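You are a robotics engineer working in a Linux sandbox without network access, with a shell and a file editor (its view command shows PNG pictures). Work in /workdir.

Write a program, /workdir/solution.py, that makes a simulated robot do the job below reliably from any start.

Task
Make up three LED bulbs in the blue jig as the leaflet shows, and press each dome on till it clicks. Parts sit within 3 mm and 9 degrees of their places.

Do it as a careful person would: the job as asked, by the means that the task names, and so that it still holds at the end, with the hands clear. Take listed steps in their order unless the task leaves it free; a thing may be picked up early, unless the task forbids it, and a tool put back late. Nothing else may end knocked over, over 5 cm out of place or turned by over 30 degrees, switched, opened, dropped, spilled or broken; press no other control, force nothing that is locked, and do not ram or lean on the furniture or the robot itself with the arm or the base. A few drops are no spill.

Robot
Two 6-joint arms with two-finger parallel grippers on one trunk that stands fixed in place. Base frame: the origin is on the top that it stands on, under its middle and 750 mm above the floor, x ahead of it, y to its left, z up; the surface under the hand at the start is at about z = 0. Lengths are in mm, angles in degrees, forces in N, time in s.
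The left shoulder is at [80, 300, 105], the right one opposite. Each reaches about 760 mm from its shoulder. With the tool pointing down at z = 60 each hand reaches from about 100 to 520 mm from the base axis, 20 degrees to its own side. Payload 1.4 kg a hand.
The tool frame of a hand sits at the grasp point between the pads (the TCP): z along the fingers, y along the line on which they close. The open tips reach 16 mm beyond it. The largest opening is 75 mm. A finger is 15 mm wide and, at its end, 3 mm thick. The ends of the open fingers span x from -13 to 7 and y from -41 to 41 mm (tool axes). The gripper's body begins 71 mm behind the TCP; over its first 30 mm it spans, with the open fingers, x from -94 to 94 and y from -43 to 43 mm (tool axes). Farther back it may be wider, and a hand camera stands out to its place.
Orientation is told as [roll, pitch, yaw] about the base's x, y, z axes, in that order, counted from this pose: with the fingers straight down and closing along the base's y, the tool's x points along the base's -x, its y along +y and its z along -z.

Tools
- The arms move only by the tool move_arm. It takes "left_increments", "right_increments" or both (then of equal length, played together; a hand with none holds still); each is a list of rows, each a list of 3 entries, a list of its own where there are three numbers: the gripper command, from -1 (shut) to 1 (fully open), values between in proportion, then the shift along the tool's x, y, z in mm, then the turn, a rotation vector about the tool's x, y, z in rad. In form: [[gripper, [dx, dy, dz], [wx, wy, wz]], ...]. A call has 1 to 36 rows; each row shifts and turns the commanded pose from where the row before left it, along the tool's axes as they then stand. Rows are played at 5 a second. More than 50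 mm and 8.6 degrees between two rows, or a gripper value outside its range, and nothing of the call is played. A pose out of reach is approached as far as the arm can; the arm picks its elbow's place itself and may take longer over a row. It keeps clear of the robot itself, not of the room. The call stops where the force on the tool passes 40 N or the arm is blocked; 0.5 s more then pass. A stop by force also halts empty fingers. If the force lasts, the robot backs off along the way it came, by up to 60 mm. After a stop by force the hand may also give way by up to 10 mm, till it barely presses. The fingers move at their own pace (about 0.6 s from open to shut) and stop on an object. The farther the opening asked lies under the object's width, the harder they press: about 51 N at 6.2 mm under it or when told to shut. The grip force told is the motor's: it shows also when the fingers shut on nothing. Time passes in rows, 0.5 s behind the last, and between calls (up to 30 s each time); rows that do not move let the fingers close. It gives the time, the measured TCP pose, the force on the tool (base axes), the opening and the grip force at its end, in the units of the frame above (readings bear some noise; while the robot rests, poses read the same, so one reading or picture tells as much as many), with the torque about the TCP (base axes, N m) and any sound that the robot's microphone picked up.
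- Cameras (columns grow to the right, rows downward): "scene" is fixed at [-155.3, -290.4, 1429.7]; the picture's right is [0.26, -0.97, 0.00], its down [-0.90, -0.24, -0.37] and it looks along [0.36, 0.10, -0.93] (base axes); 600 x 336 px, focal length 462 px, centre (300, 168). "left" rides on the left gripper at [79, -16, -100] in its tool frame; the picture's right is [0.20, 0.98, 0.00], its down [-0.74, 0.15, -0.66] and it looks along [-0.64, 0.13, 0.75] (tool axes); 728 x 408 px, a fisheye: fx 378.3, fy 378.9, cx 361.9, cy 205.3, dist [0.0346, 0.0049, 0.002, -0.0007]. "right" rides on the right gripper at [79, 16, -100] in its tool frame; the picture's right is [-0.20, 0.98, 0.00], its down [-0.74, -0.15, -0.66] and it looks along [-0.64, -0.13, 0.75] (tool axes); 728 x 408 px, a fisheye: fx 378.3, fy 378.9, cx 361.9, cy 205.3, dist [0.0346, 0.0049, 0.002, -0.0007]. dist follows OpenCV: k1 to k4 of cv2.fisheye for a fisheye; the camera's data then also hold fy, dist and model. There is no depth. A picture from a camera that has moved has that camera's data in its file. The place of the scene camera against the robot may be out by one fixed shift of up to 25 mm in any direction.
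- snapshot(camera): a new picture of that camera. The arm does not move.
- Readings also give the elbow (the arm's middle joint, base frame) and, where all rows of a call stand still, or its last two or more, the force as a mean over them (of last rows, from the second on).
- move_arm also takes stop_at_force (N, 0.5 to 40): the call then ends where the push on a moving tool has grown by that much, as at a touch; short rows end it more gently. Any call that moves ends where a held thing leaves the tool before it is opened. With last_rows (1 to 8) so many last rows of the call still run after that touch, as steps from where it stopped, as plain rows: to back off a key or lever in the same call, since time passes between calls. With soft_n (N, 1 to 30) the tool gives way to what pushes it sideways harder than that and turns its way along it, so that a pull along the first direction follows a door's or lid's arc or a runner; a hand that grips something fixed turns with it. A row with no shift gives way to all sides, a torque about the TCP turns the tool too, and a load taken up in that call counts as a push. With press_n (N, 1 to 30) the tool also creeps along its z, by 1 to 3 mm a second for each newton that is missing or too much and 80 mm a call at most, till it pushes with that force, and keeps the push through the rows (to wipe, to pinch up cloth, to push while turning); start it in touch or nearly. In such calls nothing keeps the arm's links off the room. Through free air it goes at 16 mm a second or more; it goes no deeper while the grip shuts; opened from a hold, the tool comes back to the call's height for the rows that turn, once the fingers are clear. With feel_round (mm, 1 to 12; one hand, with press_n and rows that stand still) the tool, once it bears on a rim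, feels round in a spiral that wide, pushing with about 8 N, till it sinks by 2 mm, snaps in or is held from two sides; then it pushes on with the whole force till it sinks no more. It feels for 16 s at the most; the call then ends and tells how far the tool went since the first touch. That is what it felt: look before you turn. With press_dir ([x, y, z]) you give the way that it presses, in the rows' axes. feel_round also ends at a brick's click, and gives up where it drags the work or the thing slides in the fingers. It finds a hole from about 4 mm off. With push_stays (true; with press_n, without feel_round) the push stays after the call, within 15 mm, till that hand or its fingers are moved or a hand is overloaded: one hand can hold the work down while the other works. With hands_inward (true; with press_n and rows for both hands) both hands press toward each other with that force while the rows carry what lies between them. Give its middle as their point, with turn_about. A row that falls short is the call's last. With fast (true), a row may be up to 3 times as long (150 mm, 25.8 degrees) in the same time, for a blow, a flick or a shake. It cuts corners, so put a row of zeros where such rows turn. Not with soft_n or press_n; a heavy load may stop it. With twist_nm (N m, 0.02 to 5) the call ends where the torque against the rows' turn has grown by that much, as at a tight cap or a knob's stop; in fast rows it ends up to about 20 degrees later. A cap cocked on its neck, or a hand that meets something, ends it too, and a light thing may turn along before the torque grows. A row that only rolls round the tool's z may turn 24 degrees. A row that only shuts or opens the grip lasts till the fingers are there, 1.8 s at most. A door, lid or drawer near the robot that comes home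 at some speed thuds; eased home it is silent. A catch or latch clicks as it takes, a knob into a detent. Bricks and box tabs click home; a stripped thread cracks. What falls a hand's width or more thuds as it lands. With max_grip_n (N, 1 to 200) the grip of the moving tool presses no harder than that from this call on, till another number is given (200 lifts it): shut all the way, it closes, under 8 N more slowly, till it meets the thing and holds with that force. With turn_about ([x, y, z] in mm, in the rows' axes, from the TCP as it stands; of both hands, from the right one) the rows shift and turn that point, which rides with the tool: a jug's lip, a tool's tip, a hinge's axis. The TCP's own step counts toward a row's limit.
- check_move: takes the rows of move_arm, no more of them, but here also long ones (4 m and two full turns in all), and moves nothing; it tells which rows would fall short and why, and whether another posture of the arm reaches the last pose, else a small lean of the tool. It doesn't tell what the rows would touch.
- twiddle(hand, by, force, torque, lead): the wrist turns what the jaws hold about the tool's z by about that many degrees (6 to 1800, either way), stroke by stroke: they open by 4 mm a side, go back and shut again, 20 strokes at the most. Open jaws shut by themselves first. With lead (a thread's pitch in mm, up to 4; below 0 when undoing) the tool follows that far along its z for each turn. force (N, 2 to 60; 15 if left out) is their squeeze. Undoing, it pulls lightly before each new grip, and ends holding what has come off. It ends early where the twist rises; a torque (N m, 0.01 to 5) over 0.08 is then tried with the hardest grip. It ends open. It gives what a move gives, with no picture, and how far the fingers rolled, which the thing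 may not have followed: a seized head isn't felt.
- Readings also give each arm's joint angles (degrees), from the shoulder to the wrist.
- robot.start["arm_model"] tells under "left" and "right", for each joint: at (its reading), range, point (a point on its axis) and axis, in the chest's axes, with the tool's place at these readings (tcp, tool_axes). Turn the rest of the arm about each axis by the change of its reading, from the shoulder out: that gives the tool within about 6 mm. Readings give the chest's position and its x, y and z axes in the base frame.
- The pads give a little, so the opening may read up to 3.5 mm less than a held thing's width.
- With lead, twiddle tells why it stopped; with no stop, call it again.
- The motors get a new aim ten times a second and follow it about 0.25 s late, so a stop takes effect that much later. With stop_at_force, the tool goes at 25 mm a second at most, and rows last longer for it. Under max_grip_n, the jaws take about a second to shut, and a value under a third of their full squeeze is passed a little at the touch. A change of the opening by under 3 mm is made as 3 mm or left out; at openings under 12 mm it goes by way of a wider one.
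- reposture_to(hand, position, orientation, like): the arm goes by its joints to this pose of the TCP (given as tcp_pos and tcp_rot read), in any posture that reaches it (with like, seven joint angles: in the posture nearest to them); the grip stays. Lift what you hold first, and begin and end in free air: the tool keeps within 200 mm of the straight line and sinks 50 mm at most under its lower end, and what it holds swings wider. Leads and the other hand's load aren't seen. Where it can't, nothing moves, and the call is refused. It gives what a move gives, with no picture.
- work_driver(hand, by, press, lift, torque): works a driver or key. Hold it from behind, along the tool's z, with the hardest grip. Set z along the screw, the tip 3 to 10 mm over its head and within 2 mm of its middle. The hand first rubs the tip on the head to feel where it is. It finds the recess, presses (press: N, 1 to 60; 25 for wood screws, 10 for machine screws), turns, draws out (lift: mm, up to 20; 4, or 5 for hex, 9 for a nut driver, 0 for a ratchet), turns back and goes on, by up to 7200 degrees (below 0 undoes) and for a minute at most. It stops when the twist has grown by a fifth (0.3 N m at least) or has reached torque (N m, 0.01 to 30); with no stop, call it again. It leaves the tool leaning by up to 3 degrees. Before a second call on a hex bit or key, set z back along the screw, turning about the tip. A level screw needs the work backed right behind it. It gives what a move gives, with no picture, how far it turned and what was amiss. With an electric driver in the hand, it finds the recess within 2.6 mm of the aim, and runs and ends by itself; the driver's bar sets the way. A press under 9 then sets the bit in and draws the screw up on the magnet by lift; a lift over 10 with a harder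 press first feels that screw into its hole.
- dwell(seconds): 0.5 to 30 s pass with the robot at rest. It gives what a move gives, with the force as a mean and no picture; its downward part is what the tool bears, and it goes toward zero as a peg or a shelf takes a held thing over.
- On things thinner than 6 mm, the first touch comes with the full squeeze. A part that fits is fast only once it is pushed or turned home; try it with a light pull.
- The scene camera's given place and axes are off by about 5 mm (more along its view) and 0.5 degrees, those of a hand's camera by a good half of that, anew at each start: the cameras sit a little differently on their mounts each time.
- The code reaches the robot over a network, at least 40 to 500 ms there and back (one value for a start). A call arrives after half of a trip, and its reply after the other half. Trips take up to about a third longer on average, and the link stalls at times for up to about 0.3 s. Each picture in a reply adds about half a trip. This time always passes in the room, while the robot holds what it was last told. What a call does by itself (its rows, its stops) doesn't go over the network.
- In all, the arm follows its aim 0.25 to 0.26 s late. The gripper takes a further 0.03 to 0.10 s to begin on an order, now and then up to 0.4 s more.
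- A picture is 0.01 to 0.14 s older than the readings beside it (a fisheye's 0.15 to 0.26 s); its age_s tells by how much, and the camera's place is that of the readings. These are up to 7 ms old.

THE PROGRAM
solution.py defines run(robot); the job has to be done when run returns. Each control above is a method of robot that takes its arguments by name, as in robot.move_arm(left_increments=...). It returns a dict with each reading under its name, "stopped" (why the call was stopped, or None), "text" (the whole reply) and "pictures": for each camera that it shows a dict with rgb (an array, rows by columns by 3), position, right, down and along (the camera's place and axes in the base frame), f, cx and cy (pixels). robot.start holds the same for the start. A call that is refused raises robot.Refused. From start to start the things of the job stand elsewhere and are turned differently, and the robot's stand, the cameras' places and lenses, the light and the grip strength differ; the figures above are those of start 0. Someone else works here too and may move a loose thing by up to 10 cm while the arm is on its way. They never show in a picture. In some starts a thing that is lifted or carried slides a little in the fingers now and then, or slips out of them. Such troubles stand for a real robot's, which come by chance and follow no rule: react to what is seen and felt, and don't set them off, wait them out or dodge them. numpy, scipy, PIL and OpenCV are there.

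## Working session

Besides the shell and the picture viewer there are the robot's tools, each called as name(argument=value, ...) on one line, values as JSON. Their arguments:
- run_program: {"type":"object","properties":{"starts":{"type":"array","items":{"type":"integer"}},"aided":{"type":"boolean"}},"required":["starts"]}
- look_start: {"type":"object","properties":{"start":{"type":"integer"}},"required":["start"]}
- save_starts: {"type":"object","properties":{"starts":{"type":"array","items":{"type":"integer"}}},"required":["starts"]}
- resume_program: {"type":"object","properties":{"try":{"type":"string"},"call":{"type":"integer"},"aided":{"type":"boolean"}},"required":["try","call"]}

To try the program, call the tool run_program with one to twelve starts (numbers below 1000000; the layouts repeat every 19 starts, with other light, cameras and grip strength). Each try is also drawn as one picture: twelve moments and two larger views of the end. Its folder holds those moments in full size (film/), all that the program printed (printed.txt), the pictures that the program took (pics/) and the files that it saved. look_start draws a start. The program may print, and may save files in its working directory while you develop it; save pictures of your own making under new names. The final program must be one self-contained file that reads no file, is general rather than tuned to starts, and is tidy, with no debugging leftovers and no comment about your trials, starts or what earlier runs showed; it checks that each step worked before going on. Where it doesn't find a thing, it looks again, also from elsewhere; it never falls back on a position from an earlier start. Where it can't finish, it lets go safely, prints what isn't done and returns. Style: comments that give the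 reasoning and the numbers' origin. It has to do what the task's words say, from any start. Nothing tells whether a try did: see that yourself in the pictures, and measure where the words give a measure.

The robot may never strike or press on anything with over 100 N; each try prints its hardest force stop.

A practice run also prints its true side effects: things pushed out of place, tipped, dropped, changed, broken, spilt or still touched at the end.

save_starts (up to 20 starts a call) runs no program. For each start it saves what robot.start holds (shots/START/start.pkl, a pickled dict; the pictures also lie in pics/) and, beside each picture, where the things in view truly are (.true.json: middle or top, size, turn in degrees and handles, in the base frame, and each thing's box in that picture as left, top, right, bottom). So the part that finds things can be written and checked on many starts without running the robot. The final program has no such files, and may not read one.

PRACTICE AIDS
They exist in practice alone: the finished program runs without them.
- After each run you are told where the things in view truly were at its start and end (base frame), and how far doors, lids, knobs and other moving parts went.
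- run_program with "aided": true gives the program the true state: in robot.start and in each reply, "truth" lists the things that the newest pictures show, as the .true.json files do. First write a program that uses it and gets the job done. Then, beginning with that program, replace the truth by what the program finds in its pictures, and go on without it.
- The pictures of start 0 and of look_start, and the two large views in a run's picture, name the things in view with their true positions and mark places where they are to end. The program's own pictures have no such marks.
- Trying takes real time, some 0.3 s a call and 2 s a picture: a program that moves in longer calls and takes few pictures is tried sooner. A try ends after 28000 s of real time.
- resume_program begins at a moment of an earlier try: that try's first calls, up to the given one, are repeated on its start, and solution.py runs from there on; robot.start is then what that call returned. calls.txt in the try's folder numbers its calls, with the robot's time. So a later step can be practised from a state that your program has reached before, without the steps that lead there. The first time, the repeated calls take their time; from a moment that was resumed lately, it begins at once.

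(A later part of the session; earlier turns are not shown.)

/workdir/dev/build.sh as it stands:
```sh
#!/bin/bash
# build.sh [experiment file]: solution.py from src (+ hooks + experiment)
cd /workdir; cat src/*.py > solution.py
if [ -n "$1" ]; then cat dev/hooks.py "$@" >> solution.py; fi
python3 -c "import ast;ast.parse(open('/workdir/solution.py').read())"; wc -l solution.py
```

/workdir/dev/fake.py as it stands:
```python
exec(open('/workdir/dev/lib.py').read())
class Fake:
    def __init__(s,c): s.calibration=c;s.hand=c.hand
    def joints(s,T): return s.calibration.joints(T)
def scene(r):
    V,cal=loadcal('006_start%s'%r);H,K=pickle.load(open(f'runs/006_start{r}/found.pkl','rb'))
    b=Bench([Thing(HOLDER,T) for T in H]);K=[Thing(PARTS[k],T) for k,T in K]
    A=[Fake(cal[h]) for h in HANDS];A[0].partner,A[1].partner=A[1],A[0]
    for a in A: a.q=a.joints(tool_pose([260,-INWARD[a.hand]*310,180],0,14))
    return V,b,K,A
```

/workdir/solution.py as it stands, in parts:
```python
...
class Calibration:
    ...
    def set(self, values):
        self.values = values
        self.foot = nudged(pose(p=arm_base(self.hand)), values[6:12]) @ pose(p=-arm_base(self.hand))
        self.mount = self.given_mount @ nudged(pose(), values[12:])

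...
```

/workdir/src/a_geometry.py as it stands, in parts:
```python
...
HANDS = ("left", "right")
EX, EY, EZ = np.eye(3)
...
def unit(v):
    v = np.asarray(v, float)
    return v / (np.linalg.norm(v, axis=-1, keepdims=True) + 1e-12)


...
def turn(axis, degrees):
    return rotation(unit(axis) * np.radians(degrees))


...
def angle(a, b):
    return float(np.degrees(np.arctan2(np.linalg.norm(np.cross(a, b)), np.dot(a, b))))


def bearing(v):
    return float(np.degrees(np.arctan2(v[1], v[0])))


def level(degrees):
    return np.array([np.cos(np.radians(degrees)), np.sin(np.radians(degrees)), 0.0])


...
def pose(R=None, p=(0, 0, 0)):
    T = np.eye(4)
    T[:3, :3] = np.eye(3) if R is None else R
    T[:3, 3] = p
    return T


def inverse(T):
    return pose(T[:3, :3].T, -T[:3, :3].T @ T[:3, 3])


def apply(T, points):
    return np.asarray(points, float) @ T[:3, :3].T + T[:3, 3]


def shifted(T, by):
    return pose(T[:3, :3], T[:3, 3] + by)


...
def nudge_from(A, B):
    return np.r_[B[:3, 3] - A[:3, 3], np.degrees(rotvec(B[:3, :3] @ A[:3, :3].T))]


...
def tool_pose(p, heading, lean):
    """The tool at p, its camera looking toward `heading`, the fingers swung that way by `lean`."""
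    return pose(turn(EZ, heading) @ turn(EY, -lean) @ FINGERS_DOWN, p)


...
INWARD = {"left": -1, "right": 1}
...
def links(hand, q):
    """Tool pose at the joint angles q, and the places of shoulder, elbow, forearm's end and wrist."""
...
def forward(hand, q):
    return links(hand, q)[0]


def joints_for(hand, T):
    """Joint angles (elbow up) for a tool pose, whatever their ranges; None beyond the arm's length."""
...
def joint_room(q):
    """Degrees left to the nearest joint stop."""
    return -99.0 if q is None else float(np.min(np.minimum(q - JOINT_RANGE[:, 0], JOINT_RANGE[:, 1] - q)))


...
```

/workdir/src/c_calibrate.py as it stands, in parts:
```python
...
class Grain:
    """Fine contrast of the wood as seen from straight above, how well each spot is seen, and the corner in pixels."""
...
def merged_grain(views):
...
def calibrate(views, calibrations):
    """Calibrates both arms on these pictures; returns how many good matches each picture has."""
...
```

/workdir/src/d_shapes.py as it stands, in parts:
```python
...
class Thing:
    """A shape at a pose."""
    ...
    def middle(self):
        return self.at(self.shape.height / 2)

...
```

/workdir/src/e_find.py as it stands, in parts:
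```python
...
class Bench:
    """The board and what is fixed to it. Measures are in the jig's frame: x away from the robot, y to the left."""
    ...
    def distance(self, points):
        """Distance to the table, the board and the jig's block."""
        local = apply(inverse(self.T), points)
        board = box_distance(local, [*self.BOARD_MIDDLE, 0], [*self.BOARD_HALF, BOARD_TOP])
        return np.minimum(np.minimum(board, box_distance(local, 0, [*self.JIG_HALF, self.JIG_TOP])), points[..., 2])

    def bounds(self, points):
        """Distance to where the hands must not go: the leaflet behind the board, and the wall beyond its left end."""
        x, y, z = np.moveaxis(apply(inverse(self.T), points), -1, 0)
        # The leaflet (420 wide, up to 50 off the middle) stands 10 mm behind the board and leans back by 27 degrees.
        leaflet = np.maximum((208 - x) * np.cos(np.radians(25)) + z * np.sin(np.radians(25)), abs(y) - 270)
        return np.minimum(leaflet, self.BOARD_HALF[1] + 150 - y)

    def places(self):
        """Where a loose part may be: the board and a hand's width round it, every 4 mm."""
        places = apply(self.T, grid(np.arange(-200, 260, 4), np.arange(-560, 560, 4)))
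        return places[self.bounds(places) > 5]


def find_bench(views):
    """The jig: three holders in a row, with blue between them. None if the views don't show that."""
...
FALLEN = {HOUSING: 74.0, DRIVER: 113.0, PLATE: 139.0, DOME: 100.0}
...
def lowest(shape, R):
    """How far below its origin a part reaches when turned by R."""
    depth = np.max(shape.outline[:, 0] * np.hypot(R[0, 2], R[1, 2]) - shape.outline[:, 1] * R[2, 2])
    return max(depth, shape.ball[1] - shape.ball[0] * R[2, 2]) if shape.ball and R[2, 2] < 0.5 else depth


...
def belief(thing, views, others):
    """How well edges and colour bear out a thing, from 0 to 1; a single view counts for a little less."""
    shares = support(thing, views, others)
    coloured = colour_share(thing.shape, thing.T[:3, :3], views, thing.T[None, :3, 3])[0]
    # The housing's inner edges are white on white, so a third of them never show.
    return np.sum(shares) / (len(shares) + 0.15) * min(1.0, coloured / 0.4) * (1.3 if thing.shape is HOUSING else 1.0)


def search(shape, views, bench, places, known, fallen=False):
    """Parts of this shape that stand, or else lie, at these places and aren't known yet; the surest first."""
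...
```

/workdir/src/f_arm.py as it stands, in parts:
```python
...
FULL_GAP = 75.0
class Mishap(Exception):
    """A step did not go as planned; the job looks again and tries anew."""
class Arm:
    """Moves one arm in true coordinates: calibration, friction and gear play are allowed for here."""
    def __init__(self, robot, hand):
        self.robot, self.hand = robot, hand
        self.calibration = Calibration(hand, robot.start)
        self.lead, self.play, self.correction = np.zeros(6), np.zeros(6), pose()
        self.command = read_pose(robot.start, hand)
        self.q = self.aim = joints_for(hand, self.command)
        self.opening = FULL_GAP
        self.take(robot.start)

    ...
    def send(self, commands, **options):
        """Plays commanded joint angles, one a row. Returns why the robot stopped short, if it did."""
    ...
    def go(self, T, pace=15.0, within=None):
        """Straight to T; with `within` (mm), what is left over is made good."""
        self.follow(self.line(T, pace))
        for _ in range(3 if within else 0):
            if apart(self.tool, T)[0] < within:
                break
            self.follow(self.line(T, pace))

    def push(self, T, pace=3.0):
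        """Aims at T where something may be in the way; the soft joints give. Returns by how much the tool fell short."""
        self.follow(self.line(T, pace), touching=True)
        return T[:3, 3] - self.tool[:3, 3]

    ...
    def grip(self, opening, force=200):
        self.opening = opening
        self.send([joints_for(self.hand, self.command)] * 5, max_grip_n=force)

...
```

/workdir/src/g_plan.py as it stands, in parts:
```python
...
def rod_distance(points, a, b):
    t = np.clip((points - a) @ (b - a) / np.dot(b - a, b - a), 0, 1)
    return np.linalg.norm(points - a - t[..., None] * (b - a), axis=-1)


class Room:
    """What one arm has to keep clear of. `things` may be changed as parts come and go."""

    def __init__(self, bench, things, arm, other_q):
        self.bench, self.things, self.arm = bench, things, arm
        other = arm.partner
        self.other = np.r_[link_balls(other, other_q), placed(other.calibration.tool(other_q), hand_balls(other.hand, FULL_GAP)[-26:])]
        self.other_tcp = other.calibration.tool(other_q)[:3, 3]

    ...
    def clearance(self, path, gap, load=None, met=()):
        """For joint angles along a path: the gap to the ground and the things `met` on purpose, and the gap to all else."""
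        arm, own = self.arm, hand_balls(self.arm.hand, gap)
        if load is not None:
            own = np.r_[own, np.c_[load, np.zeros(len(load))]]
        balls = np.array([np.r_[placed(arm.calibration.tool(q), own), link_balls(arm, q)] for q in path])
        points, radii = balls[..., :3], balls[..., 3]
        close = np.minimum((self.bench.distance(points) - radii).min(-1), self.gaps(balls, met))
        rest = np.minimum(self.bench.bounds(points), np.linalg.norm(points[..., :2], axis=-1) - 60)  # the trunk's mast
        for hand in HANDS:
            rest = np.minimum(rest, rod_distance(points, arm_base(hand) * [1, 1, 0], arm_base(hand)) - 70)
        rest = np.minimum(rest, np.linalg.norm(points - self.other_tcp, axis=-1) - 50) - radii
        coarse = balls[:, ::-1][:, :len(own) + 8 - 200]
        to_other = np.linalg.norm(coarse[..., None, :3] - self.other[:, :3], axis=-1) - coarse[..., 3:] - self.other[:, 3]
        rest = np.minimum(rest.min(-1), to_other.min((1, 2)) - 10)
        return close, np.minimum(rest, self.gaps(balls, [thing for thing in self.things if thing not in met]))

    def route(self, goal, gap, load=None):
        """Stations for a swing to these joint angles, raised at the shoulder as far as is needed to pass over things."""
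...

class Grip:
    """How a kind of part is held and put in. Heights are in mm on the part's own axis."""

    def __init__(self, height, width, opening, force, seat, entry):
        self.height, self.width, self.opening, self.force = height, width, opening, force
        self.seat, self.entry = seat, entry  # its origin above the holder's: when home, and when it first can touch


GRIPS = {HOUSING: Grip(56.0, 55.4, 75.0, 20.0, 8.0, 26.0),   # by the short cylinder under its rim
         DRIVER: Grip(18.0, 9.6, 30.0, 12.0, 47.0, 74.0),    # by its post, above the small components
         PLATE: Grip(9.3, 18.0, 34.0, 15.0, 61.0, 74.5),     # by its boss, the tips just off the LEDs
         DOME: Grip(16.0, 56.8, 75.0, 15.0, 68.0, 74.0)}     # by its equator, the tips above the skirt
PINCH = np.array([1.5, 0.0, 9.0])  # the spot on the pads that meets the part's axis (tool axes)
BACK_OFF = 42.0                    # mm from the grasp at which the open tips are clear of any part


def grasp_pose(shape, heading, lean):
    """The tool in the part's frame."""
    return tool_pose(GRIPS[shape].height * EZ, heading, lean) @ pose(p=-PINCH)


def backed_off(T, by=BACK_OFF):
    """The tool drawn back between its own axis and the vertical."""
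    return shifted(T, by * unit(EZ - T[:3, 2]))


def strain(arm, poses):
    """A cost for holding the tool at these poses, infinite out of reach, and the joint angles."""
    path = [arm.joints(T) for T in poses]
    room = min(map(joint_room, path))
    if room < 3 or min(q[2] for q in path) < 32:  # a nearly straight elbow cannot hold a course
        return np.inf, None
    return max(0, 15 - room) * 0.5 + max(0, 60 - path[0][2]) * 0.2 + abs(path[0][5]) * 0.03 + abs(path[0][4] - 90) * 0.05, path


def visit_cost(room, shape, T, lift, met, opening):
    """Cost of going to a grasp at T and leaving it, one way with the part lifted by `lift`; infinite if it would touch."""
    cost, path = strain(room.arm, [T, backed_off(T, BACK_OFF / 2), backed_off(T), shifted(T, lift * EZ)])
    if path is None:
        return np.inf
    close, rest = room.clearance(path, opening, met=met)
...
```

```bash
cd /workdir; python3 - <<'E'
s=open('src/g_plan.py').read()
s=s[:s.index('class Grip:')]+'''class Grip:
    """How a kind of part is held and put in."""

    def __init__(self, heights, opening, force, seat, entry):
        self.heights = heights  # mm up its axis: the usual place, then one for a part that has fallen over
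        self.opening, self.force = opening, force
        self.seat, self.entry = seat, entry  # mm of its origin above the holder's: when home, and when it first can touch


GRIPS = {HOUSING: Grip((56.0, 11.0), 75.0, 20.0, 8.0, 26.0),  # by the short cylinder under its rim, or by its cap
         DRIVER: Grip((18.0, 22.0), 28.0, 12.0, 47.0, 74.0),  # by its post, above the small components
         PLATE: Grip((9.3, 1.0), 34.0, 15.0, 61.0, 74.5),     # by its boss, the tips just off the LEDs, or by its rim
         DOME: Grip((16.0, 18.2), 75.0, 15.0, 68.0, 74.0)}    # by its equator, the tips above the skirt
PINCH = np.array([1.5, 0.0, 9.0])  # the spot on the pads that meets the part's axis (tool axes)
BACK_OFF = 42.0                    # mm from the grasp at which the open tips are clear of any part
HEADINGS = range(0, 360, 15)


class Grasp:
    """A way to hold a part: `height` mm up its axis, the fingers leaning against that axis by `lean`."""

    def __init__(self, shape, height, lean):
        self.shape, self.height, self.lean = shape, height, lean
        radii = np.arange(0, shape.radius + 1, 0.2)
        near = np.stack(np.broadcast_arrays(radii[:, None], 0.0, height + np.array([-1.0, 0.0, 5.0])), -1)
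        self.width = 2 * radii[(shape.distance(near) < 0.2).any(1)].max()
        self.opening = min(self.width + 18, FULL_GAP)

    def tool(self, T, heading):
        """The tool's pose on a part at T."""
        return T @ tool_pose(self.height * EZ, heading, self.lean) @ pose(p=-PINCH)


def backed_off(T, by=BACK_OFF):
    """The tool drawn back between its own axis and the vertical."""
    return shifted(T, by * unit(EZ - T[:3, 2]))


def strain(q):
    """A cost for working at these joint angles, infinite near a joint's stop or with the elbow nearly straight."""
    if joint_room(q) < 3 or q[2] < 32:
        return np.inf
    return max(0, 15 - joint_room(q)) * 0.5 + max(0, 60 - q[2]) * 0.2 + abs(q[5]) * 0.03 + abs(q[4] - 90) * 0.05


def visit_cost(room, grasp, T, lift, met):
    """Cost of coming to a grasp at T and leaving it, one way with the part lifted by `lift`; infinite if it would touch."""
    if T[2, 2] > -0.45 or abs(T[2, 1]) > 0.45:
        return np.inf
    path = []
    for way in (T, backed_off(T), shifted(T, lift * EZ), backed_off(T, BACK_OFF / 2)):
        path.append(room.arm.joints(way))
        if strain(path[-1]) == np.inf:
            return np.inf
    close, rest = room.clearance(path, grasp.opening, met=met)
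    if min(close[[0, 1, 3]]) < 0.8 or rest.min() < 3:
        return np.inf
    return max(map(strain, path)) + max(0, 16 - rest.min()) + max(0, 2 - close[0])


class Goal:
    """Where a part is to go: its pose, about whose z it may be turned unless `keyed`, and what it meets there."""

    def __init__(self, T, lift=15.0, met=(), keyed=False, tilts=(0,), cost=0.0):
        self.T, self.lift, self.met, self.keyed, self.tilts, self.cost = T, lift, list(met), keyed, tilts, cost

    def poses(self, shape):
        """Each allowed pose as (heading of the tool on the part, the part's pose)."""
        for heading, tilt in product(HEADINGS, self.tilts):
            R = turn(level(heading + 90), tilt)
            yield heading, self.T @ pose(R, lowest(shape, R) * EZ - shape.height / 2 * R[:, 2] * [1, 1, 0])


class Transfer:
    """One arm takes a part with a grasp at the tool pose `take`, and sets it down with the tool at `put`."""

    def __init__(self, cost, arm, grasp, take, put, part_at, goal):
        self.cost, self.arm, self.grasp, self.take, self.put, self.part_at, self.goal = cost, arm, grasp, take, put, part_at, goal


def best_transfer(rooms, part, goals):
    """The cheapest way to bring a part to one of these goals in one grasp, or None."""
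    fallen, best = part.tilt > 50, None
    leans = sorted(range(-130, 140, 10) if fallen else range(-40, 70, 10), key=lambda lean: abs(lean - 18))
    # Headings count from the way the part leans, unless its pins set them.
    frame = part.T if part.tilt < 5 or goals[0].keyed else part.T @ pose(turn(EZ, bearing(part.T[2, :3])))
    for height, lean, room in product(GRIPS[part.shape].heights[:1 + fallen], leans, rooms):
        cost = (0.0 if fallen else 0.1 * abs(lean - 18)) + room.surcharge
        if best and cost > best.cost:
            continue
        grasp = Grasp(part.shape, height, lean)
        takes = {h: visit_cost(room, grasp, grasp.tool(frame, h), 15.0, [part] + room.bench.pedestals) for h in HEADINGS}
        for goal in goals:
            if cost + goal.cost + min(takes.values()) >= (best.cost if best else np.inf):
                continue
            for heading, T in goal.poses(part.shape):
                h = min((heading, (heading + 180) % 360) if goal.keyed else HEADINGS, key=takes.get)
                total = cost + goal.cost + takes[h] + 0.1 * angle(T[:3, 2], EZ) * (T[2, 2] > 0.5)
                if total < (best.cost if best else np.inf):
                    total += visit_cost(room, grasp, grasp.tool(T, heading), goal.lift, goal.met + [Thing(part.shape, T), part])
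                    if total < (best.cost if best else np.inf):
                        best = Transfer(total, room.arm, grasp, grasp.tool(frame, h), grasp.tool(T, heading), T, goal)
    return best
'''
s=s.replace('''    def __init__(self, bench, things, arm, other_q):
        self.bench, self.things, self.arm = bench, things, arm
''','''    def __init__(self, bench, things, arm, other_q, surcharge=0.0):
        self.bench, self.things, self.arm, self.surcharge = bench, things, arm, surcharge
''')
s=s.replace("self.BOARD_HALF[1] + 150 - y","self.BOARD_HALF[1] + 170 - y")
open('src/g_plan.py','w').write(s)
s=open('src/e_find.py').read()
s=s.replace("self.BOARD_HALF[1] + 150 - y","self.BOARD_HALF[1] + 170 - y")
open('src/e_find.py','w').write(s)
E
cat > /tmp/t.py <<'E'
exec(open('/workdir/dev/fake.py').read())
def desc(t):
    if t is None: return 'None'
    f=lambda T:'h%d l%d'%(bearing(-T[:3,0]-T[:3,2]*0) , np.degrees(np.arctan2(-T[2,0],-T[2,2])))
    return '%s c%.1f ht%d lean%d take %s put %s tilt%d'%(t.arm.hand,t.cost,t.grasp.height,t.grasp.lean,f(t.take),f(t.put),angle(t.part_at[:3,2],EZ))
for r,i in (('1',4),('17',11),('17',2),('1',11),('5',11),('16',11),('2',11),('13',11)):
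    V,b,K,A=scene(r);k=K[i];rooms=[Room(b,b.fixtures+K,a,a.partner.q) for a in A]
    print(r,k.shape.name,k.middle,k.axis)
    spot=b.T@pose(p=[95,190,12]);t0=time.time()
    for tilts in ((0,),(-45,-30,30,45),(FALLEN[k.shape],-FALLEN[k.shape]))[:1+2*(k.tilt>50)]:
        G=[Goal(b.T@pose(p=[100,y,12]),tilts=tilts) for y in (-60,60,190) if min(np.linalg.norm((b.T@[100,y,12,1])[:2]-o.middle[:2]) for o in K)>60]
        print('  ',tilts,desc(best_transfer(rooms,k,G)),'%.1fs'%(time.time()-t0))
E
python3 /tmp/t.py
```

```text
1 driver board [147.69 269.01  25.86] [ 0. -0.  1.]
   (0,) left c27.5 ht18 lean-20 take h15 l-20 put h-134 l-19 tilt0 0.6s
17 dome [ 167.56 -240.34   36.91] [0.01 0.09 1.  ]
   (0,) right c7.7 ht16 lean-10 take h-9 l-9 put h164 l-9 tilt0 0.7s
17 housing [171.3  221.55  45.35] [ 0.   -0.01  1.  ]
   (0,) left c2.9 ht56 lean10 take h0 l9 put h-30 l9 tilt0 0.4s
1 housing [330.39 407.89  18.93] [-0.16  0.95  0.26]
   (0,) None 0.5s
   (-45, -30, 30, 45) left c8.8 ht11 lean80 take h97 l5 put h-89 l34 tilt44 1.8s
   (74.0, -74.0) left c2.3 ht11 lean80 take h97 l5 put h-29 l5 tilt73 2.5s
5 housing [380.25 401.97  19.63] [-0.06  0.96  0.28]
   (0,) None 0.5s
   (-45, -30, 30, 45) left c6.8 ht11 lean80 take h91 l6 put h-28 l34 tilt44 1.5s
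   (74.0, -74.0) left c2.3 ht11 lean80 take h91 l6 put h-28 l5 tilt73 2.1s
16 housing [226.01 282.94  20.01] [-0.58  0.76  0.29]
   (0,) left c17.2 ht56 lean-60 take h-52 l12 put h74 l-59 tilt0 0.5s
   (-45, -30, 30, 45) left c9.8 ht56 lean-80 take h-52 l-7 put h74 l-49 tilt29 1.3s
   (74.0, -74.0) left c3.2 ht11 lean-50 take h-42 l22 put h-45 l23 tilt73 2.0s
2 driver board [440.4  361.6    8.75] [ 0.02  0.9  -0.43]
   (0,) None 0.2s
   (-45, -30, 30, 45) None 0.5s
   (113.0, -113.0) left c3.8 ht18 lean120 take h88 l4 put h-32 l6 tilt112 0.8s
13 driver board [169.96 152.6    9.98] [-0.9  -0.01 -0.44]
   (0,) None 0.7s
   (-45, -30, 30, 45) left c12.2 ht18 lean80 take h-179 l-36 put h15 l34 tilt44 1.5s
   (113.0, -113.0) right c6.4 ht18 lean-100 take h0 l16 put h30 l12 tilt112 2.4s
```

```bash
cd /workdir; python3 - <<'E'
s=open('src/g_plan.py').read()
s=s.replace('''        to_other = np''','''        for k, q in enumerate(path):  # the hand against its own upper arm
            shoulder, elbow = links(arm.hand, q)[1][:2]
            rest[k, :-8] = np.minimum(rest[k, :-8], rod_distance(points[k, :-8], shoulder, elbow) - 48 - radii[k, :-8])
        to_other = np''')
open('src/g_plan.py','w').write(s)
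E
cat > src/h_job.py <<'E'
# ------------------------------------------------------------------- the job

# First looks, as (x, y inward from the arm's own base, z, heading inward, lean): between them they cover the bench
# from both sides, turn every joint for the calibration, and stay well above the tallest part (78 mm).
SURVEY = [(330, 0, 150, 0, 8), (210, -10, 140, -5, 0), (240, 0, 140, 80, 0), (330, 50, 130, 60, 12), (240, 110, 140, -75, 0),
          (190, 170, 140, 30, 3), (250, 260, 150, 50, 7), (340, 230, 160, 20, 15), (370, 190, 135, -40, 14),
          (300, 150, 125, 10, 25), (370, 40, 150, -65, 12)]
SURVEY_RIGHT_END = [(350, -180, 150, -20, 10), (230, -220, 140, -50, 3), (240, -130, 140, 60, 0)]  # on the left is a wall


class Job:
    def __init__(self, robot):
        self.arms = [Arm(robot, hand) for hand in HANDS]
        self.arms[0].partner, self.arms[1].partner = self.arms[::-1]
        self.views, self.loose, self.bulbs = [], [], [[], [], []]
        self.grain = self.bench = None

    # ---- moving about

    def parked(self, arm):
        return arm.calibration.joints(tool_pose([260, -310 * INWARD[arm.hand], 190], 0, 16))

    def things(self):
        return self.bench.fixtures + self.loose + sum(self.bulbs, [])

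    def room(self, arm):
        at_rest = abs(arm.q - self.parked(arm)).max() < 3
        return Room(self.bench, self.things(), arm, self.parked(arm.partner), surcharge=2.0 * at_rest)

    def park(self, arm):
        if abs(arm.q - self.parked(arm)).max() > 3:
            self.swing(arm, self.parked(arm))

    def swing(self, arm, q):
        load = None if arm.held is None else apply(arm.held.T, arm.held.shape.skin)
        stations = Room(self.bench, self.things(), arm, arm.partner.q).route(q, arm.gap, load)
        if stations is None:
            raise Mishap("no free way")
        arm.swing(stations)

    def travel(self, arm, T):
        self.park(arm.partner)
        q = arm.calibration.joints(T)
        if joint_room(q) < 0:
            raise Mishap("out of reach")
        self.swing(arm, q)

    def look(self, arm):
        self.views.append(arm.look(self.grain))
        return self.views[-1]

    # ---- getting to know the bench

    def survey(self):
        for arm in self.arms[::-1]:
            s = INWARD[arm.hand]
            for x, y, z, heading, lean in SURVEY_RIGHT_END * (s > 0) + SURVEY:
                arm.swing([arm.joints(tool_pose([x, s * (y - 300), z], s * heading, lean))])
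                self.look(arm)
            arm.swing([self.parked(arm)])
        calibrate(self.views, [arm.calibration for arm in self.arms])
        self.grain = merged_grain(self.views)
        self.bench = find_bench(self.views)
        for fallen, shape in product((False, True), PARTS):
            missing = 3 - sum(thing.shape is shape for thing in self.loose)
            if missing:
                self.loose += search(shape, self.views, self.bench, self.bench.places(), self.things(), fallen)[:missing]

    # ---- handling

    def others(self, thing):
        return [other for other in self.things() if other is not thing]

    def take(self, plan, part):
        arm, grasp = plan.arm, plan.grasp
        hold = inverse(plan.take) @ part.T
        arm.grip(grasp.opening)
        self.travel(arm, backed_off(plan.take))
        view = self.look(arm)
        before = part.T
        fit(part, [view], [2, 2, 0.4, 1, 1, 1], self.others(part))
        note("take", part.shape.name, arm.hand, nudge_from(before, part.T), belief(part, [view], self.others(part)))
        T = part.T @ inverse(hold)
        arm.go(backed_off(T, 20))
        arm.go(T, pace=7, within=1.0)
        hold = inverse(arm.tool) @ part.T
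        arm.grip(0, GRIPS[part.shape].force)
        note("gap", arm.gap, grasp.width, nudge_from(T, arm.tool), arm.reply[arm.hand + "_finger_force"])
        self.loose.remove(part)
        arm.held = Thing(part.shape, hold)
        arm.go(shifted(arm.tool, 18 * EZ), pace=6)

    def study_held(self, arm, view):
        part = Thing(arm.held.shape, arm.tool @ arm.held.T)
        before = arm.held.T
        fit(part, [view], [1.5, 1, 1.5, 1, 3, 1], axes=arm.tool[:3, :3])
        arm.held.T = inverse(arm.tool) @ part.T
        note("held", nudge_from(before, arm.held.T), belief(part, [view], []))
        return part
E
python3 - <<'E'
s=open('/workdir/src/f_arm.py').read()
s=s.replace("        self.opening = FULL_GAP\n","        self.opening, self.held, self.partner = FULL_GAP, None, None\n")
s=s.replace("self.send([joints_for(self.hand, self.command)] * 5, max_grip_n=force)","self.send([joints_for(self.hand, self.command)] * 3, max_grip_n=force)")
open('/workdir/src/f_arm.py','w').write(s)
E
cat > dev/hooks.py <<'E'


# ---- development hooks
import pickle,os
np.set_printoptions(precision=2,suppress=True,linewidth=200)
VIEWS=[];LOG=[];CALLS=[0]
def note(*a): print('[%d v%d]'%(CALLS[0],len(VIEWS)-1),*[round(float(x),2) if isinstance(x,(float,np.floating)) else x for x in a])
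_look=Arm.look
def _l(self,*a,**k):
    v=_look(self,*a,**k);v.name=getattr(self,'tag','');v.index=len(VIEWS);v.marks=[];VIEWS.append(v);return v
Arm.look=_l
_fit=fit
def fit(thing,views,*a,**k):
    _fit(thing,views,*a,**k)
    if len(views)==1 and hasattr(views[0],'marks'): views[0].marks.append((thing.shape.name,thing.T.copy()))
class Counted:
    def __init__(s,r): s._r=r;s.start=r.start;s.Refused=r.Refused
    def __getattr__(s,n):
        f=getattr(s._r,n)
        def g(**k):
            CALLS[0]+=1;r=f(**k);s.last=r
            if 'sound' in r: note('SOUND',r['sound'])
            if r.get('stopped'): note('STOPPED',r['stopped'])
            return r
        return g
def dump(**extra):
    pickle.dump(dict(views=[dict(rgb=v.rgb,hand=v.hand,q=v.q,gap=v.gap,nudge=v.nudge,name=v.name,T=v.T,focal=v.focal,centre=v.centre,dist=v.dist,marks=v.marks) for v in VIEWS],
        cal={v.hand:(v.calibration.values,v.calibration.given_mount) for v in VIEWS},log=LOG,**extra),open('views.pkl','wb'))
SHAPES={s.name:s for s in (*PARTS,HOLDER,CUP,PEDESTAL)}
def save_state(job,name):
    th=lambda t:None if t is None else dict(t.__dict__,shape=t.shape.name)
    S=dict(calls=CALLS[0],grain=(job.grain.detail,job.grain.weight,job.grain.corner),holders=[th(t) for t in job.bench.holders],loose=[th(t) for t in job.loose],bulbs=[[th(t) for t in b] for b in job.bulbs],
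        arms=[dict({k:v for k,v in a.__dict__.items() if k not in('robot','partner','calibration','held','reply')},held=th(a.held),cal=(a.calibration.values,a.calibration.given_mount)) for a in job.arms])
    pickle.dump(S,open(name+'.state','wb'));note('STATE',name)
def load_state(job,path):
    S=pickle.load(open(path,'rb'))
    def th(d):
        if d is None: return None
        t=Thing(SHAPES[d['shape']],d['T']);t.__dict__.update({k:v for k,v in d.items() if k!='shape'});return t
    CALLS[0]=S['calls'];job.grain=Grain(*S['grain']);job.bench=Bench([th(t) for t in S['holders']]);job.loose=[th(t) for t in S['loose']];job.bulbs=[[th(t) for t in b] for b in S['bulbs']]
    for a,d in zip(job.arms,S['arms']):
        v,a.calibration.given_mount=d.pop('cal');a.calibration.set(v);d['held']=th(d['held']);a.__dict__.update(d)
E
cat > dev/e2.py <<'E'
def run(robot):
    robot=Counted(robot);job=Job(robot)
    try:
        job.survey()
        note(job.bench.T[:3,3],bearing(job.bench.T[:3,0]),[h.T[:3,3] for h in job.bench.holders])
        for t in job.loose: note(t.shape.name,t.middle,t.tilt,t.sure)
        save_state(job,'survey')
    finally: dump()
E
dev/build.sh dev/e2.py
```

```text
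1370 solution.py
```

run_program(starts=[0])

```text
start 0: the program ran to its end; ended at 92 s after 52 calls; force stops 0; side effects: none; picture: runs/011_start0/film.png
truly, at the start (base frame, mm): bulb housing middle [219.0, 10.0, 45.0], turned -36.0 degrees; green driver board middle [485.0, 31.0, 26.0], turned -47.0 degrees; yellow-dotted lamp plate middle [304.0, -400.0, 26.0], turned -90.0 degrees; bulb housing middle [484.0, 147.0, 45.0], turned 123.0 degrees; green driver board middle [244.0, -104.0, 26.0], turned -107.0 degrees; yellow-dotted lamp plate middle [304.0, -475.0, 26.0], turned -90.0 degrees; bulb housing middle [405.0, 246.0, 45.0], turned 159.0 degrees; green driver board middle [229.0, 237.0, 26.0], turned 66.0 degrees; yellow-dotted lamp plate middle [304.0, -550.0, 26.0], turned -90.0 degrees; opal dome middle [430.0, -220.0, 35.0], turned -148.0 degrees; opal dome middle [436.0, -542.0, 35.0], turned 166.0 degrees; opal dome middle [366.0, -629.0, 35.0], turned 64.0 degrees; bulb job board middle [359.0, -190.0, 19.0], turned -90.0 degrees; blue bulb jig middle [314.0, -190.0, 35.0], turned -90.0 degrees; bulb leaflet middle [626.0, -209.0, 133.0], turned -90.0 degrees
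truly, at the end (base frame, mm): bulb housing middle [219.0, 10.0, 45.0], turned -36.0 degrees; green driver board middle [485.0, 31.0, 26.0], turned -47.0 degrees; yellow-dotted lamp plate middle [304.0, -400.0, 26.0], turned -90.0 degrees; bulb housing middle [484.0, 147.0, 45.0], turned 123.0 degrees; green driver board middle [244.0, -104.0, 26.0], turned -107.0 degrees; yellow-dotted lamp plate middle [304.0, -475.0, 26.0], turned -90.0 degrees; bulb housing middle [405.0, 246.0, 45.0], turned 159.0 degrees; green driver board middle [229.0, 237.0, 26.0], turned 66.0 degrees; yellow-dotted lamp plate middle [304.0, -550.0, 26.0], turned -90.0 degrees; opal dome middle [430.0, -220.0, 35.0], turned -148.0 degrees; opal dome middle [436.0, -542.0, 35.0], turned 166.0 degrees; opal dome middle [366.0, -629.0, 35.0], turned 64.0 degrees; blue bulb jig middle [314.0, -190.0, 35.0], turned -90.0 degrees; bulb job board middle [359.0, -190.0, 19.0], turned -90.0 degrees; bulb leaflet middle [626.0, -209.0, 133.0], turned -90.0 degrees
[52 v24] [ 298.05 -199.04    0.  ] -2.76 [array([ 302.64, -104.09,   32.  ]), array([ 298.05, -199.03,   32.  ]), array([ 293.48, -294.01,   32.  ])]
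[52 v24] housing [484.63 130.15  45.43] 1.41 0.93
[52 v24] housing [410.31 233.42  45.47] 0.91 0.87
[52 v24] housing [212.54   5.66  45.04] 0.26 0.83
[52 v24] driver board [ 232.03 -110.09   25.92] 1.76 0.84
[52 v24] driver board [480.07  13.8   25.48] 1.45 0.8
[52 v24] driver board [233.25 232.16  25.84] 0.86 0.8
[52 v24] lamp plate [ 278.04 -408.47   25.86] 0.73 0.85
[52 v24] lamp plate [ 274.48 -483.48   25.82] 0.19 0.85
[52 v24] lamp plate [ 270.75 -558.38   25.96] 0.53 0.83
[52 v24] dome [ 402.5  -556.55   35.76] 1.93 0.84
[52 v24] dome [ 328.35 -639.56   35.97] 2.47 0.77
[52 v24] dome [ 412.58 -234.6    35.58] 0.27 0.77
[52 v24] STATE survey
```

```bash
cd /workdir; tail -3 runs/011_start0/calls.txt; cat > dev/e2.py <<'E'
def rd(a): r=a.reply;return np.array(r[a.hand+'_contact_force'])
def run(robot):
    robot=Counted(robot);job=Job(robot);load_state(job,'/workdir/runs/011_start0/survey.state')
    try:
        part=job.loose[2];holder=job.bench.holders[0]
        part.T=part.T@pose(turn(EZ,-38.8-bearing(part.T[:3,0])))
        goal=Goal(pose(job.bench.T[:3,:3]@turn(EZ,90+25),holder.at(8)),lift=35,met=[holder],keyed=True)
        plan=best_transfer([job.room(a) for a in job.arms[1:]],part,[goal]);arm=plan.arm
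        note(arm.hand,plan.cost,plan.grasp.lean)
        job.take(plan,part);job.study_held(arm,job.look(arm))
        G=plan.part_at
        at=lambda dz,yaw=0:shifted(G@pose(turn(EZ,yaw)),dz*EZ)@inverse(arm.held.T)
        job.travel(arm,at(35));v=job.look(arm);p=job.study_held(arm,v)
        b=holder.T;fit(holder,[v],[1,1,.2,0,0,0],[p]);note('holder',nudge_from(b,holder.T));G[:3,3]=holder.at(8)
        arm.go(at(22),pace=5,within=.4);v=job.look(arm);job.study_held(arm,v);note('off',nudge_from(at(22),arm.tool))
        save_state(job,'over');LOG.append(G)
        for dz in (19,16,13,10,7,4):
            note(dz,arm.push(at(dz)),rd(arm))
        job.study_held(arm,job.look(arm))
        for yaw in range(-4,-40,-4):
            note('yaw',yaw,arm.push(at(7,yaw),pace=10),nudge_from(at(7,yaw),arm.tool)[3:],rd(arm))
        job.study_held(arm,job.look(arm))
    finally: dump()
E
dev/build.sh dev/e2.py
```

```text
50 87.8 s move_arm
51 87.9 s snapshot
52 91.5 s move_arm
1385 solution.py
```

resume_program(try="011_start0", call=52)

```text
start 0: the program crashed; ended at 92 s after 0 calls; force stops 0; side effects: none; picture: runs/012_start0/film.png
truly, at the start (base frame, mm): bulb housing middle [219.0, 10.0, 45.0], turned -36.0 degrees; green driver board middle [485.0, 31.0, 26.0], turned -47.0 degrees; yellow-dotted lamp plate middle [304.0, -400.0, 26.0], turned -90.0 degrees; bulb housing middle [484.0, 147.0, 45.0], turned 123.0 degrees; green driver board middle [244.0, -104.0, 26.0], turned -107.0 degrees; yellow-dotted lamp plate middle [304.0, -475.0, 26.0], turned -90.0 degrees; bulb housing middle [405.0, 246.0, 45.0], turned 159.0 degrees; green driver board middle [229.0, 237.0, 26.0], turned 66.0 degrees; yellow-dotted lamp plate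 middle [304.0, -550.0, 26.0], turned -90.0 degrees; opal dome middle [430.0, -220.0, 35.0], turned -148.0 degrees; opal dome middle [436.0, -542.0, 35.0], turned 166.0 degrees; opal dome middle [366.0, -629.0, 35.0], turned 64.0 degrees; bulb job board middle [359.0, -190.0, 19.0], turned -90.0 degrees; blue bulb jig middle [314.0, -190.0, 35.0], turned -90.0 degrees; bulb leaflet middle [626.0, -209.0, 133.0], turned -90.0 degrees
truly, at the end (base frame, mm): bulb housing middle [219.0, 10.0, 45.0], turned -36.0 degrees; green driver board middle [485.0, 31.0, 26.0], turned -47.0 degrees; yellow-dotted lamp plate middle [304.0, -400.0, 26.0], turned -90.0 degrees; bulb housing middle [484.0, 147.0, 45.0], turned 123.0 degrees; green driver board middle [244.0, -104.0, 26.0], turned -107.0 degrees; yellow-dotted lamp plate middle [304.0, -475.0, 26.0], turned -90.0 degrees; bulb housing middle [405.0, 246.0, 45.0], turned 159.0 degrees; green driver board middle [229.0, 237.0, 26.0], turned 66.0 degrees; yellow-dotted lamp plate middle [304.0, -550.0, 26.0], turned -90.0 degrees; opal dome middle [430.0, -220.0, 35.0], turned -148.0 degrees; opal dome middle [436.0, -542.0, 35.0], turned 166.0 degrees; opal dome middle [366.0, -629.0, 35.0], turned 64.0 degrees; blue bulb jig middle [314.0, -190.0, 35.0], turned -90.0 degrees; bulb job board middle [359.0, -190.0, 19.0], turned -90.0 degrees; bulb leaflet middle [626.0, -209.0, 133.0], turned -90.0 degrees
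Traceback (most recent call last):
  File "solution.py", line 1365, in run
    robot=Counted(robot);job=Job(robot);load_state(job,'/workdir/runs/011_start0/survey.state')
                             ~~~^^^^^^^
  File "solution.py", line 1234, in __init__
    self.arms = [Arm(robot, hand) for hand in HANDS]
                 ~~~^^^^^^^^^^^^^
  File "solution.py", line 924, in __init__
    self.calibration = Calibration(hand, robot.start)
                       ~~~~~~~~~~~^^^^^^^^^^^^^^^^^^^
  File "solution.py", line 201, in __init__
    self.given_mount = inverse(read_pose(start, hand)) @ camera_pose(start["pictures"][hand])
                                                                     ~~~~~~~~~~~~~~~~~^^^^^^
KeyError: 'left'
```

```bash
cd /workdir; python3 - <<'E'
s=open('dev/hooks.py').read()
s=s.replace("def __init__(s,r): s._r=r;s.start=r.start;s.Refused=r.Refused","""def __init__(s,r):
        s._r=r;s.start=r.start;s.Refused=r.Refused
        if len(r.start.get('pictures',{}))<3: s.start=dict(r.start,pictures=pickle.load(open('/workdir/shots/0/start.pkl','rb'))['pictures'])""")
open('dev/hooks.py','w').write(s)
E
dev/build.sh dev/e2.py
```

```text
1387 solution.py
```

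resume_program(try="011_start0", call=52)

```text
start 0: the program crashed; ended at 105 s after 9 calls; force stops 0; side effects: bulb body is still touched; picture: runs/013_start0/film.png
truly, at the start (base frame, mm): bulb housing middle [219.0, 10.0, 45.0], turned -36.0 degrees; green driver board middle [485.0, 31.0, 26.0], turned -47.0 degrees; yellow-dotted lamp plate middle [304.0, -400.0, 26.0], turned -90.0 degrees; bulb housing middle [484.0, 147.0, 45.0], turned 123.0 degrees; green driver board middle [244.0, -104.0, 26.0], turned -107.0 degrees; yellow-dotted lamp plate middle [304.0, -475.0, 26.0], turned -90.0 degrees; bulb housing middle [405.0, 246.0, 45.0], turned 159.0 degrees; green driver board middle [229.0, 237.0, 26.0], turned 66.0 degrees; yellow-dotted lamp plate middle [304.0, -550.0, 26.0], turned -90.0 degrees; opal dome middle [430.0, -220.0, 35.0], turned -148.0 degrees; opal dome middle [436.0, -542.0, 35.0], turned 166.0 degrees; opal dome middle [366.0, -629.0, 35.0], turned 64.0 degrees; bulb job board middle [359.0, -190.0, 19.0], turned -90.0 degrees; blue bulb jig middle [314.0, -190.0, 35.0], turned -90.0 degrees; bulb leaflet middle [626.0, -209.0, 133.0], turned -90.0 degrees
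truly, at the end (base frame, mm): bulb housing middle [218.0, 9.0, 60.0], turned -36.0 degrees; green driver board middle [485.0, 31.0, 26.0], turned -47.0 degrees; yellow-dotted lamp plate middle [304.0, -400.0, 26.0], turned -90.0 degrees; bulb housing middle [484.0, 147.0, 45.0], turned 123.0 degrees; green driver board middle [244.0, -104.0, 26.0], turned -107.0 degrees; yellow-dotted lamp plate middle [304.0, -475.0, 26.0], turned -90.0 degrees; bulb housing middle [405.0, 246.0, 45.0], turned 159.0 degrees; green driver board middle [229.0, 237.0, 26.0], turned 66.0 degrees; yellow-dotted lamp plate middle [304.0, -550.0, 26.0], turned -90.0 degrees; opal dome middle [430.0, -220.0, 35.0], turned -148.0 degrees; opal dome middle [436.0, -542.0, 35.0], turned 166.0 degrees; opal dome middle [366.0, -629.0, 35.0], turned 64.0 degrees; blue bulb jig middle [314.0, -190.0, 35.0], turned -90.0 degrees; bulb job board middle [359.0, -190.0, 19.0], turned -90.0 degrees
[52 v-1] right 0.53 20
[56 v0] take housing right [ 0.24 -0.22 -0.49 -0.12 -0.15 -0.  ] 0.72
[59 v0] gap 54.4 55.6 [-1.06  0.76 -1.64  0.05  0.34  0.82] 17.2
[61 v1] held [-0.48 -0.83 -3.09  0.76  0.04 -0.28] 0.85
Traceback (most recent call last):
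  File "solution.py", line 1377, in run
    job.travel(arm,at(35));v=job.look(arm);p=job.study_held(arm,v)
    ~~~~~~~~~~^^^^^^^^^^^^
  File "solution.py", line 1266, in travel
    raise Mishap("out of reach")
<run_path>.Mishap: out of reach
```

```bash
cd /workdir; python3 - <<'E'
s=open('src/g_plan.py').read()
s=s.replace('''                        best = Transfer(total, room.arm, grasp, grasp.tool(frame, h), grasp.tool(T, heading), T, goal)''','''                        best = Transfer(total, room.arm, part, grasp, grasp.tool(frame, h), grasp.tool(T, heading), goal)''')
s=s.replace('''    def __init__(self, cost, arm, grasp, take, put, part_at, goal):
        self.cost, self.arm, self.grasp, self.take, self.put, self.part_at, self.goal = cost, arm, grasp, take, put, part_at, goal
''','''    def __init__(self, cost, arm, part, grasp, take, put, goal):
        self.cost, self.arm, self.grasp, self.take, self.put, self.goal = cost, arm, grasp, take, put, goal
        self.part_at = put @ inverse(take) @ part.T
''')
open('src/g_plan.py','w').write(s)
s=open('src/h_job.py').read()
s=s.replace('''        hold = inverse(arm.tool) @ part.T
        arm.grip(0''','''        note("at", nudge_from(T, arm.tool));arm.take(arm.robot.dwell(seconds=2));note("dwelt", nudge_from(T, arm.tool), arm.reply['text']);self.study(part,arm)
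        hold = inverse(arm.tool) @ part.T
        arm.grip(0''')
s=s.replace('''        self.loose.remove(part)
''','''        self.study(part,arm)
        self.loose.remove(part)
''')
s+='''
    def study(self,part,arm):
        t=arm.tool;v=self.look(arm);p=Thing(part.shape,part.T);fit(p,[v],[2,2,2,2,2,2]);note('  corr',nudge_from(t,arm.tool),'part',nudge_from(part.T,p.T))
'''
open('src/h_job.py','w').write(s)
E
dev/build.sh dev/e2.py
```

```text
1393 solution.py
```

resume_program(try="011_start0", call=52)

```text
start 0: the program ran to its end; ended at 135 s after 36 calls; force stops 0; side effects: bulb body is still touched; picture: runs/014_start0/film.png
truly, at the start (base frame, mm): bulb housing middle [219.0, 10.0, 45.0], turned -36.0 degrees; green driver board middle [485.0, 31.0, 26.0], turned -47.0 degrees; yellow-dotted lamp plate middle [304.0, -400.0, 26.0], turned -90.0 degrees; bulb housing middle [484.0, 147.0, 45.0], turned 123.0 degrees; green driver board middle [244.0, -104.0, 26.0], turned -107.0 degrees; yellow-dotted lamp plate middle [304.0, -475.0, 26.0], turned -90.0 degrees; bulb housing middle [405.0, 246.0, 45.0], turned 159.0 degrees; green driver board middle [229.0, 237.0, 26.0], turned 66.0 degrees; yellow-dotted lamp plate middle [304.0, -550.0, 26.0], turned -90.0 degrees; opal dome middle [430.0, -220.0, 35.0], turned -148.0 degrees; opal dome middle [436.0, -542.0, 35.0], turned 166.0 degrees; opal dome middle [366.0, -629.0, 35.0], turned 64.0 degrees; bulb job board middle [359.0, -190.0, 19.0], turned -90.0 degrees; blue bulb jig middle [314.0, -190.0, 35.0], turned -90.0 degrees; bulb leaflet middle [626.0, -209.0, 133.0], turned -90.0 degrees
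truly, at the end (base frame, mm): bulb housing middle [314.0, -94.0, 81.0], turned -94.0 degrees; green driver board middle [485.0, 31.0, 26.0], turned -47.0 degrees; yellow-dotted lamp plate middle [304.0, -400.0, 26.0], turned -90.0 degrees; bulb housing middle [484.0, 147.0, 45.0], turned 123.0 degrees; green driver board middle [244.0, -104.0, 26.0], turned -107.0 degrees; yellow-dotted lamp plate middle [304.0, -475.0, 26.0], turned -90.0 degrees; bulb housing middle [405.0, 246.0, 45.0], turned 159.0 degrees; green driver board middle [229.0, 237.0, 26.0], turned 66.0 degrees; yellow-dotted lamp plate middle [304.0, -550.0, 26.0], turned -90.0 degrees; opal dome middle [430.0, -220.0, 35.0], turned -148.0 degrees; opal dome middle [436.0, -542.0, 35.0], turned 166.0 degrees; opal dome middle [366.0, -629.0, 35.0], turned 64.0 degrees; blue bulb jig middle [314.0, -190.0, 35.0], turned -90.0 degrees; bulb job board middle [359.0, -190.0, 19.0], turned -90.0 degrees; bulb leaflet middle [626.0, -209.0, 133.0], turned -90.0 degrees
] take housing right [ 0.24 -0.22 -0.49 -0.12 -0.15 -0.  ] 0.72
[58 v0] at [ 0.04  0.33  0.67 -0.16  0.06  0.18]
[59 v0] dwelt [-0.01  0.24  0.4  -0.17  0.07  0.19] time: 103.6
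left_tcp_pos: [251.8, 318.4, 188.3]
left_tcp_rot: [1.4, -13.4, 8.5]
left_contact_force: [0.4, -2.1, 1.3]
left_mean force: [0.04, -0.71, 1.07]
left_torque: [-0.05, -0.03, -0.06]
left_finger_gap: 75.1
left_finger_force: 0.0
left_joint angles: [-4.3, -17.8, 0.0, 104.0, 80.4, 92.4, 4.1]
left_elbow: [0.1, 295.0, 356.1]
right_tcp_pos: [212.3, 33.6, 90.5]
right_tcp_rot: [-1.6, -25.6, 72.4]
right_contact_force: [0.2, -1.0, 2.0]
right_mean force: [-0.05, -0.17, 1.85]
right_torque: [-0.05, -0.04, -0.03]
right_finger_gap: 75.1
right_finger_force: 0.0
right_joint angles: [65.6, 7.2, 0.0, 105.9, 41.3, 88.6, -6.1]
right_elbow: [82.0, -252.0, 367.1]
chest position: [-0.1, 0.1, 104.9]
chest axes: [[1.0, 0.0, 0.0], [0.0, 1.0, 0.0], [0.0, 0.0, 1.0]]
[60 v1]   corr [ 0.52 -0.12 -0.4  -0.08 -0.02  0.01] part [-0.2  -0.24  0.32 -0.14  0.07 -0.  ]
[61 v1] gap 54.1 55.6 [ 0.14  0.97 -1.88  0.02  0.17  0.41] 16.0
[62 v2]   corr [ 0.15  0.31 -0.03 -0.03 -0.03  0.  ] part [ 0.06 -0.14  0.26 -0.28 -0.2  -0.  ]
[64 v3] held [ 0.27 -0.98 -2.29  0.41  0.28 -0.15] 0.88
[66 v4] held [-0.29  0.13  0.39 -0.25  0.07  0.09] 0.81
[66 v4] holder [-0.35 -0.37 -0.06  0.   -0.    0.  ]
[71 v5] held [ 0.2  -0.08 -0.18  0.08  0.08 -0.03] 0.85
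[71 v5] off [-1.49 -0.44 -1.71 -0.2   0.18  0.28]
[71 v5] STATE over
[72 v5] 19 [ 0.   -0.74 -1.21] [1.  2.5 0.6]
[73 v5] 16 [-0.23 -0.92 -1.42] [0.6 1.8 1. ]
[74 v5] 13 [-0.41 -1.09 -1.54] [1.4 1.1 2.2]
[75 v5] 10 [-0.41 -0.81 -1.38] [-2.4 -1.   0.5]
[76 v5] 7 [-0.42 -0.92 -4.28] [0.2 0.7 4.5]
[77 v5] 4 [-4.27 -4.37 -6.68] [1.1 1.2 5.9]
[78 v6] held [ 6.31 -0.63 -2.95  0.53  6.14 -0.25] 0.87
[79 v6] yaw -4 [-1.98 -1.05 -4.85] [ 0.39 -0.42  0.22] [2.9 1.4 2.9]
[80 v6] yaw -8 [-1.88 -1.08 -4.64] [ 0.64 -0.47 -0.3 ] [ 0.7 -0.9  0. ]
[81 v6] yaw -12 [-2.11 -1.27 -4.39] [ 0.53 -0.6   0.05] [-2.6 -2.7 -0.4]
[82 v6] yaw -16 [-2.37 -1.42 -3.67] [ 0.44 -0.46 -0.01] [ 0.4 -2.7 -0.9]
[83 v6] yaw -20 [-2.63 -1.46 -2.69] [ 0.48 -0.52  0.03] [-0.4 -2.4 -0.6]
[84 v6] yaw -24 [-2.29 -0.7  -0.28] [ 0.42 -0.24 -0.15] [-0.9 -2.8 -2.1]
[85 v6] yaw -28 [-2.35 -1.27 -0.69] [ 0.15 -0.45 -0.2 ] [ 0.1 -2.2 -1.4]
[86 v6] yaw -32 [-1.81 -1.02 -0.67] [-0.07 -0.26  0.84] [ 0.2 -1.6 -1. ]
[87 v6] yaw -36 [-0.88 -1.05 -0.67] [-0.47 -0.04  2.53] [-1.6 -4.2 -2.9]
[88 v7] held [-0.1  -0.05 -0.52  0.02  0.29 -0.01] 0.8
```

```bash
cd /workdir; cat > dev/e3.py <<'E'
def run(robot):
    robot=Counted(robot);job=Job(robot);load_state(job,'/workdir/runs/011_start0/survey.state')
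    a=job.arms[1]
    def log(tag):
        r=a.reply;LOG.append((tag,joints_for('right',a.command),a.q.copy(),r['right_contact_force'],r['right_torque'],r.get('right_mean force'),r['time'],a.tool))
    try:
        for p,h,l in (([400,-330,60],-5,20),([400,-100,60],30,32)):
            T=tool_pose(p,h,l);job.travel(a,T)
            a.take(robot.reposture_to(hand='right',position=a.reply['right_tcp_pos'],orientation=a.reply['right_tcp_rot']) if 0 else a.reply);job.look(a)
            log('start')
            a.push(shifted(T,-20*EZ),7);log('down')
            a.take(robot.dwell(seconds=3));log('dwell')
            a.grip(75,20);log('still')
            a.grip(40,20);log('grip40')
            a.grip(0,20);log('grip0')
            a.grip(75,20);log('open')
            a.grip(0,20);log('grip0')
            for z in (32,28,25,22,19,16,12,8,12,16,22,28,34):
                a.push(shifted(T,(z-60)*EZ),3);a.take(robot.dwell(seconds=1));log('z%d'%z)
            a.push(shifted(T,(29-60)*EZ),3)
            for f in (5,15,25):
                a.take(robot.move_arm(right_increments=[[-1,[0,0,0],[0,0,0]]]*10,press_n=f,press_dir=(a.tool[:3,:3].T@-EZ).tolist()));log('press%d'%f)
                if f==5: print(a.reply['text'].split('left_tcp')[0],a.reply['text'].split('chest axes')[1])
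                a.take(robot.dwell(seconds=1));log('after')
            a.command=forward('right',a.q);a.aim=a.q;a.lead*=0
            a.go(shifted(T,30*EZ));a.grip(75)
    finally: dump()
E
dev/build.sh dev/e3.py
```

```text
1397 solution.py
```

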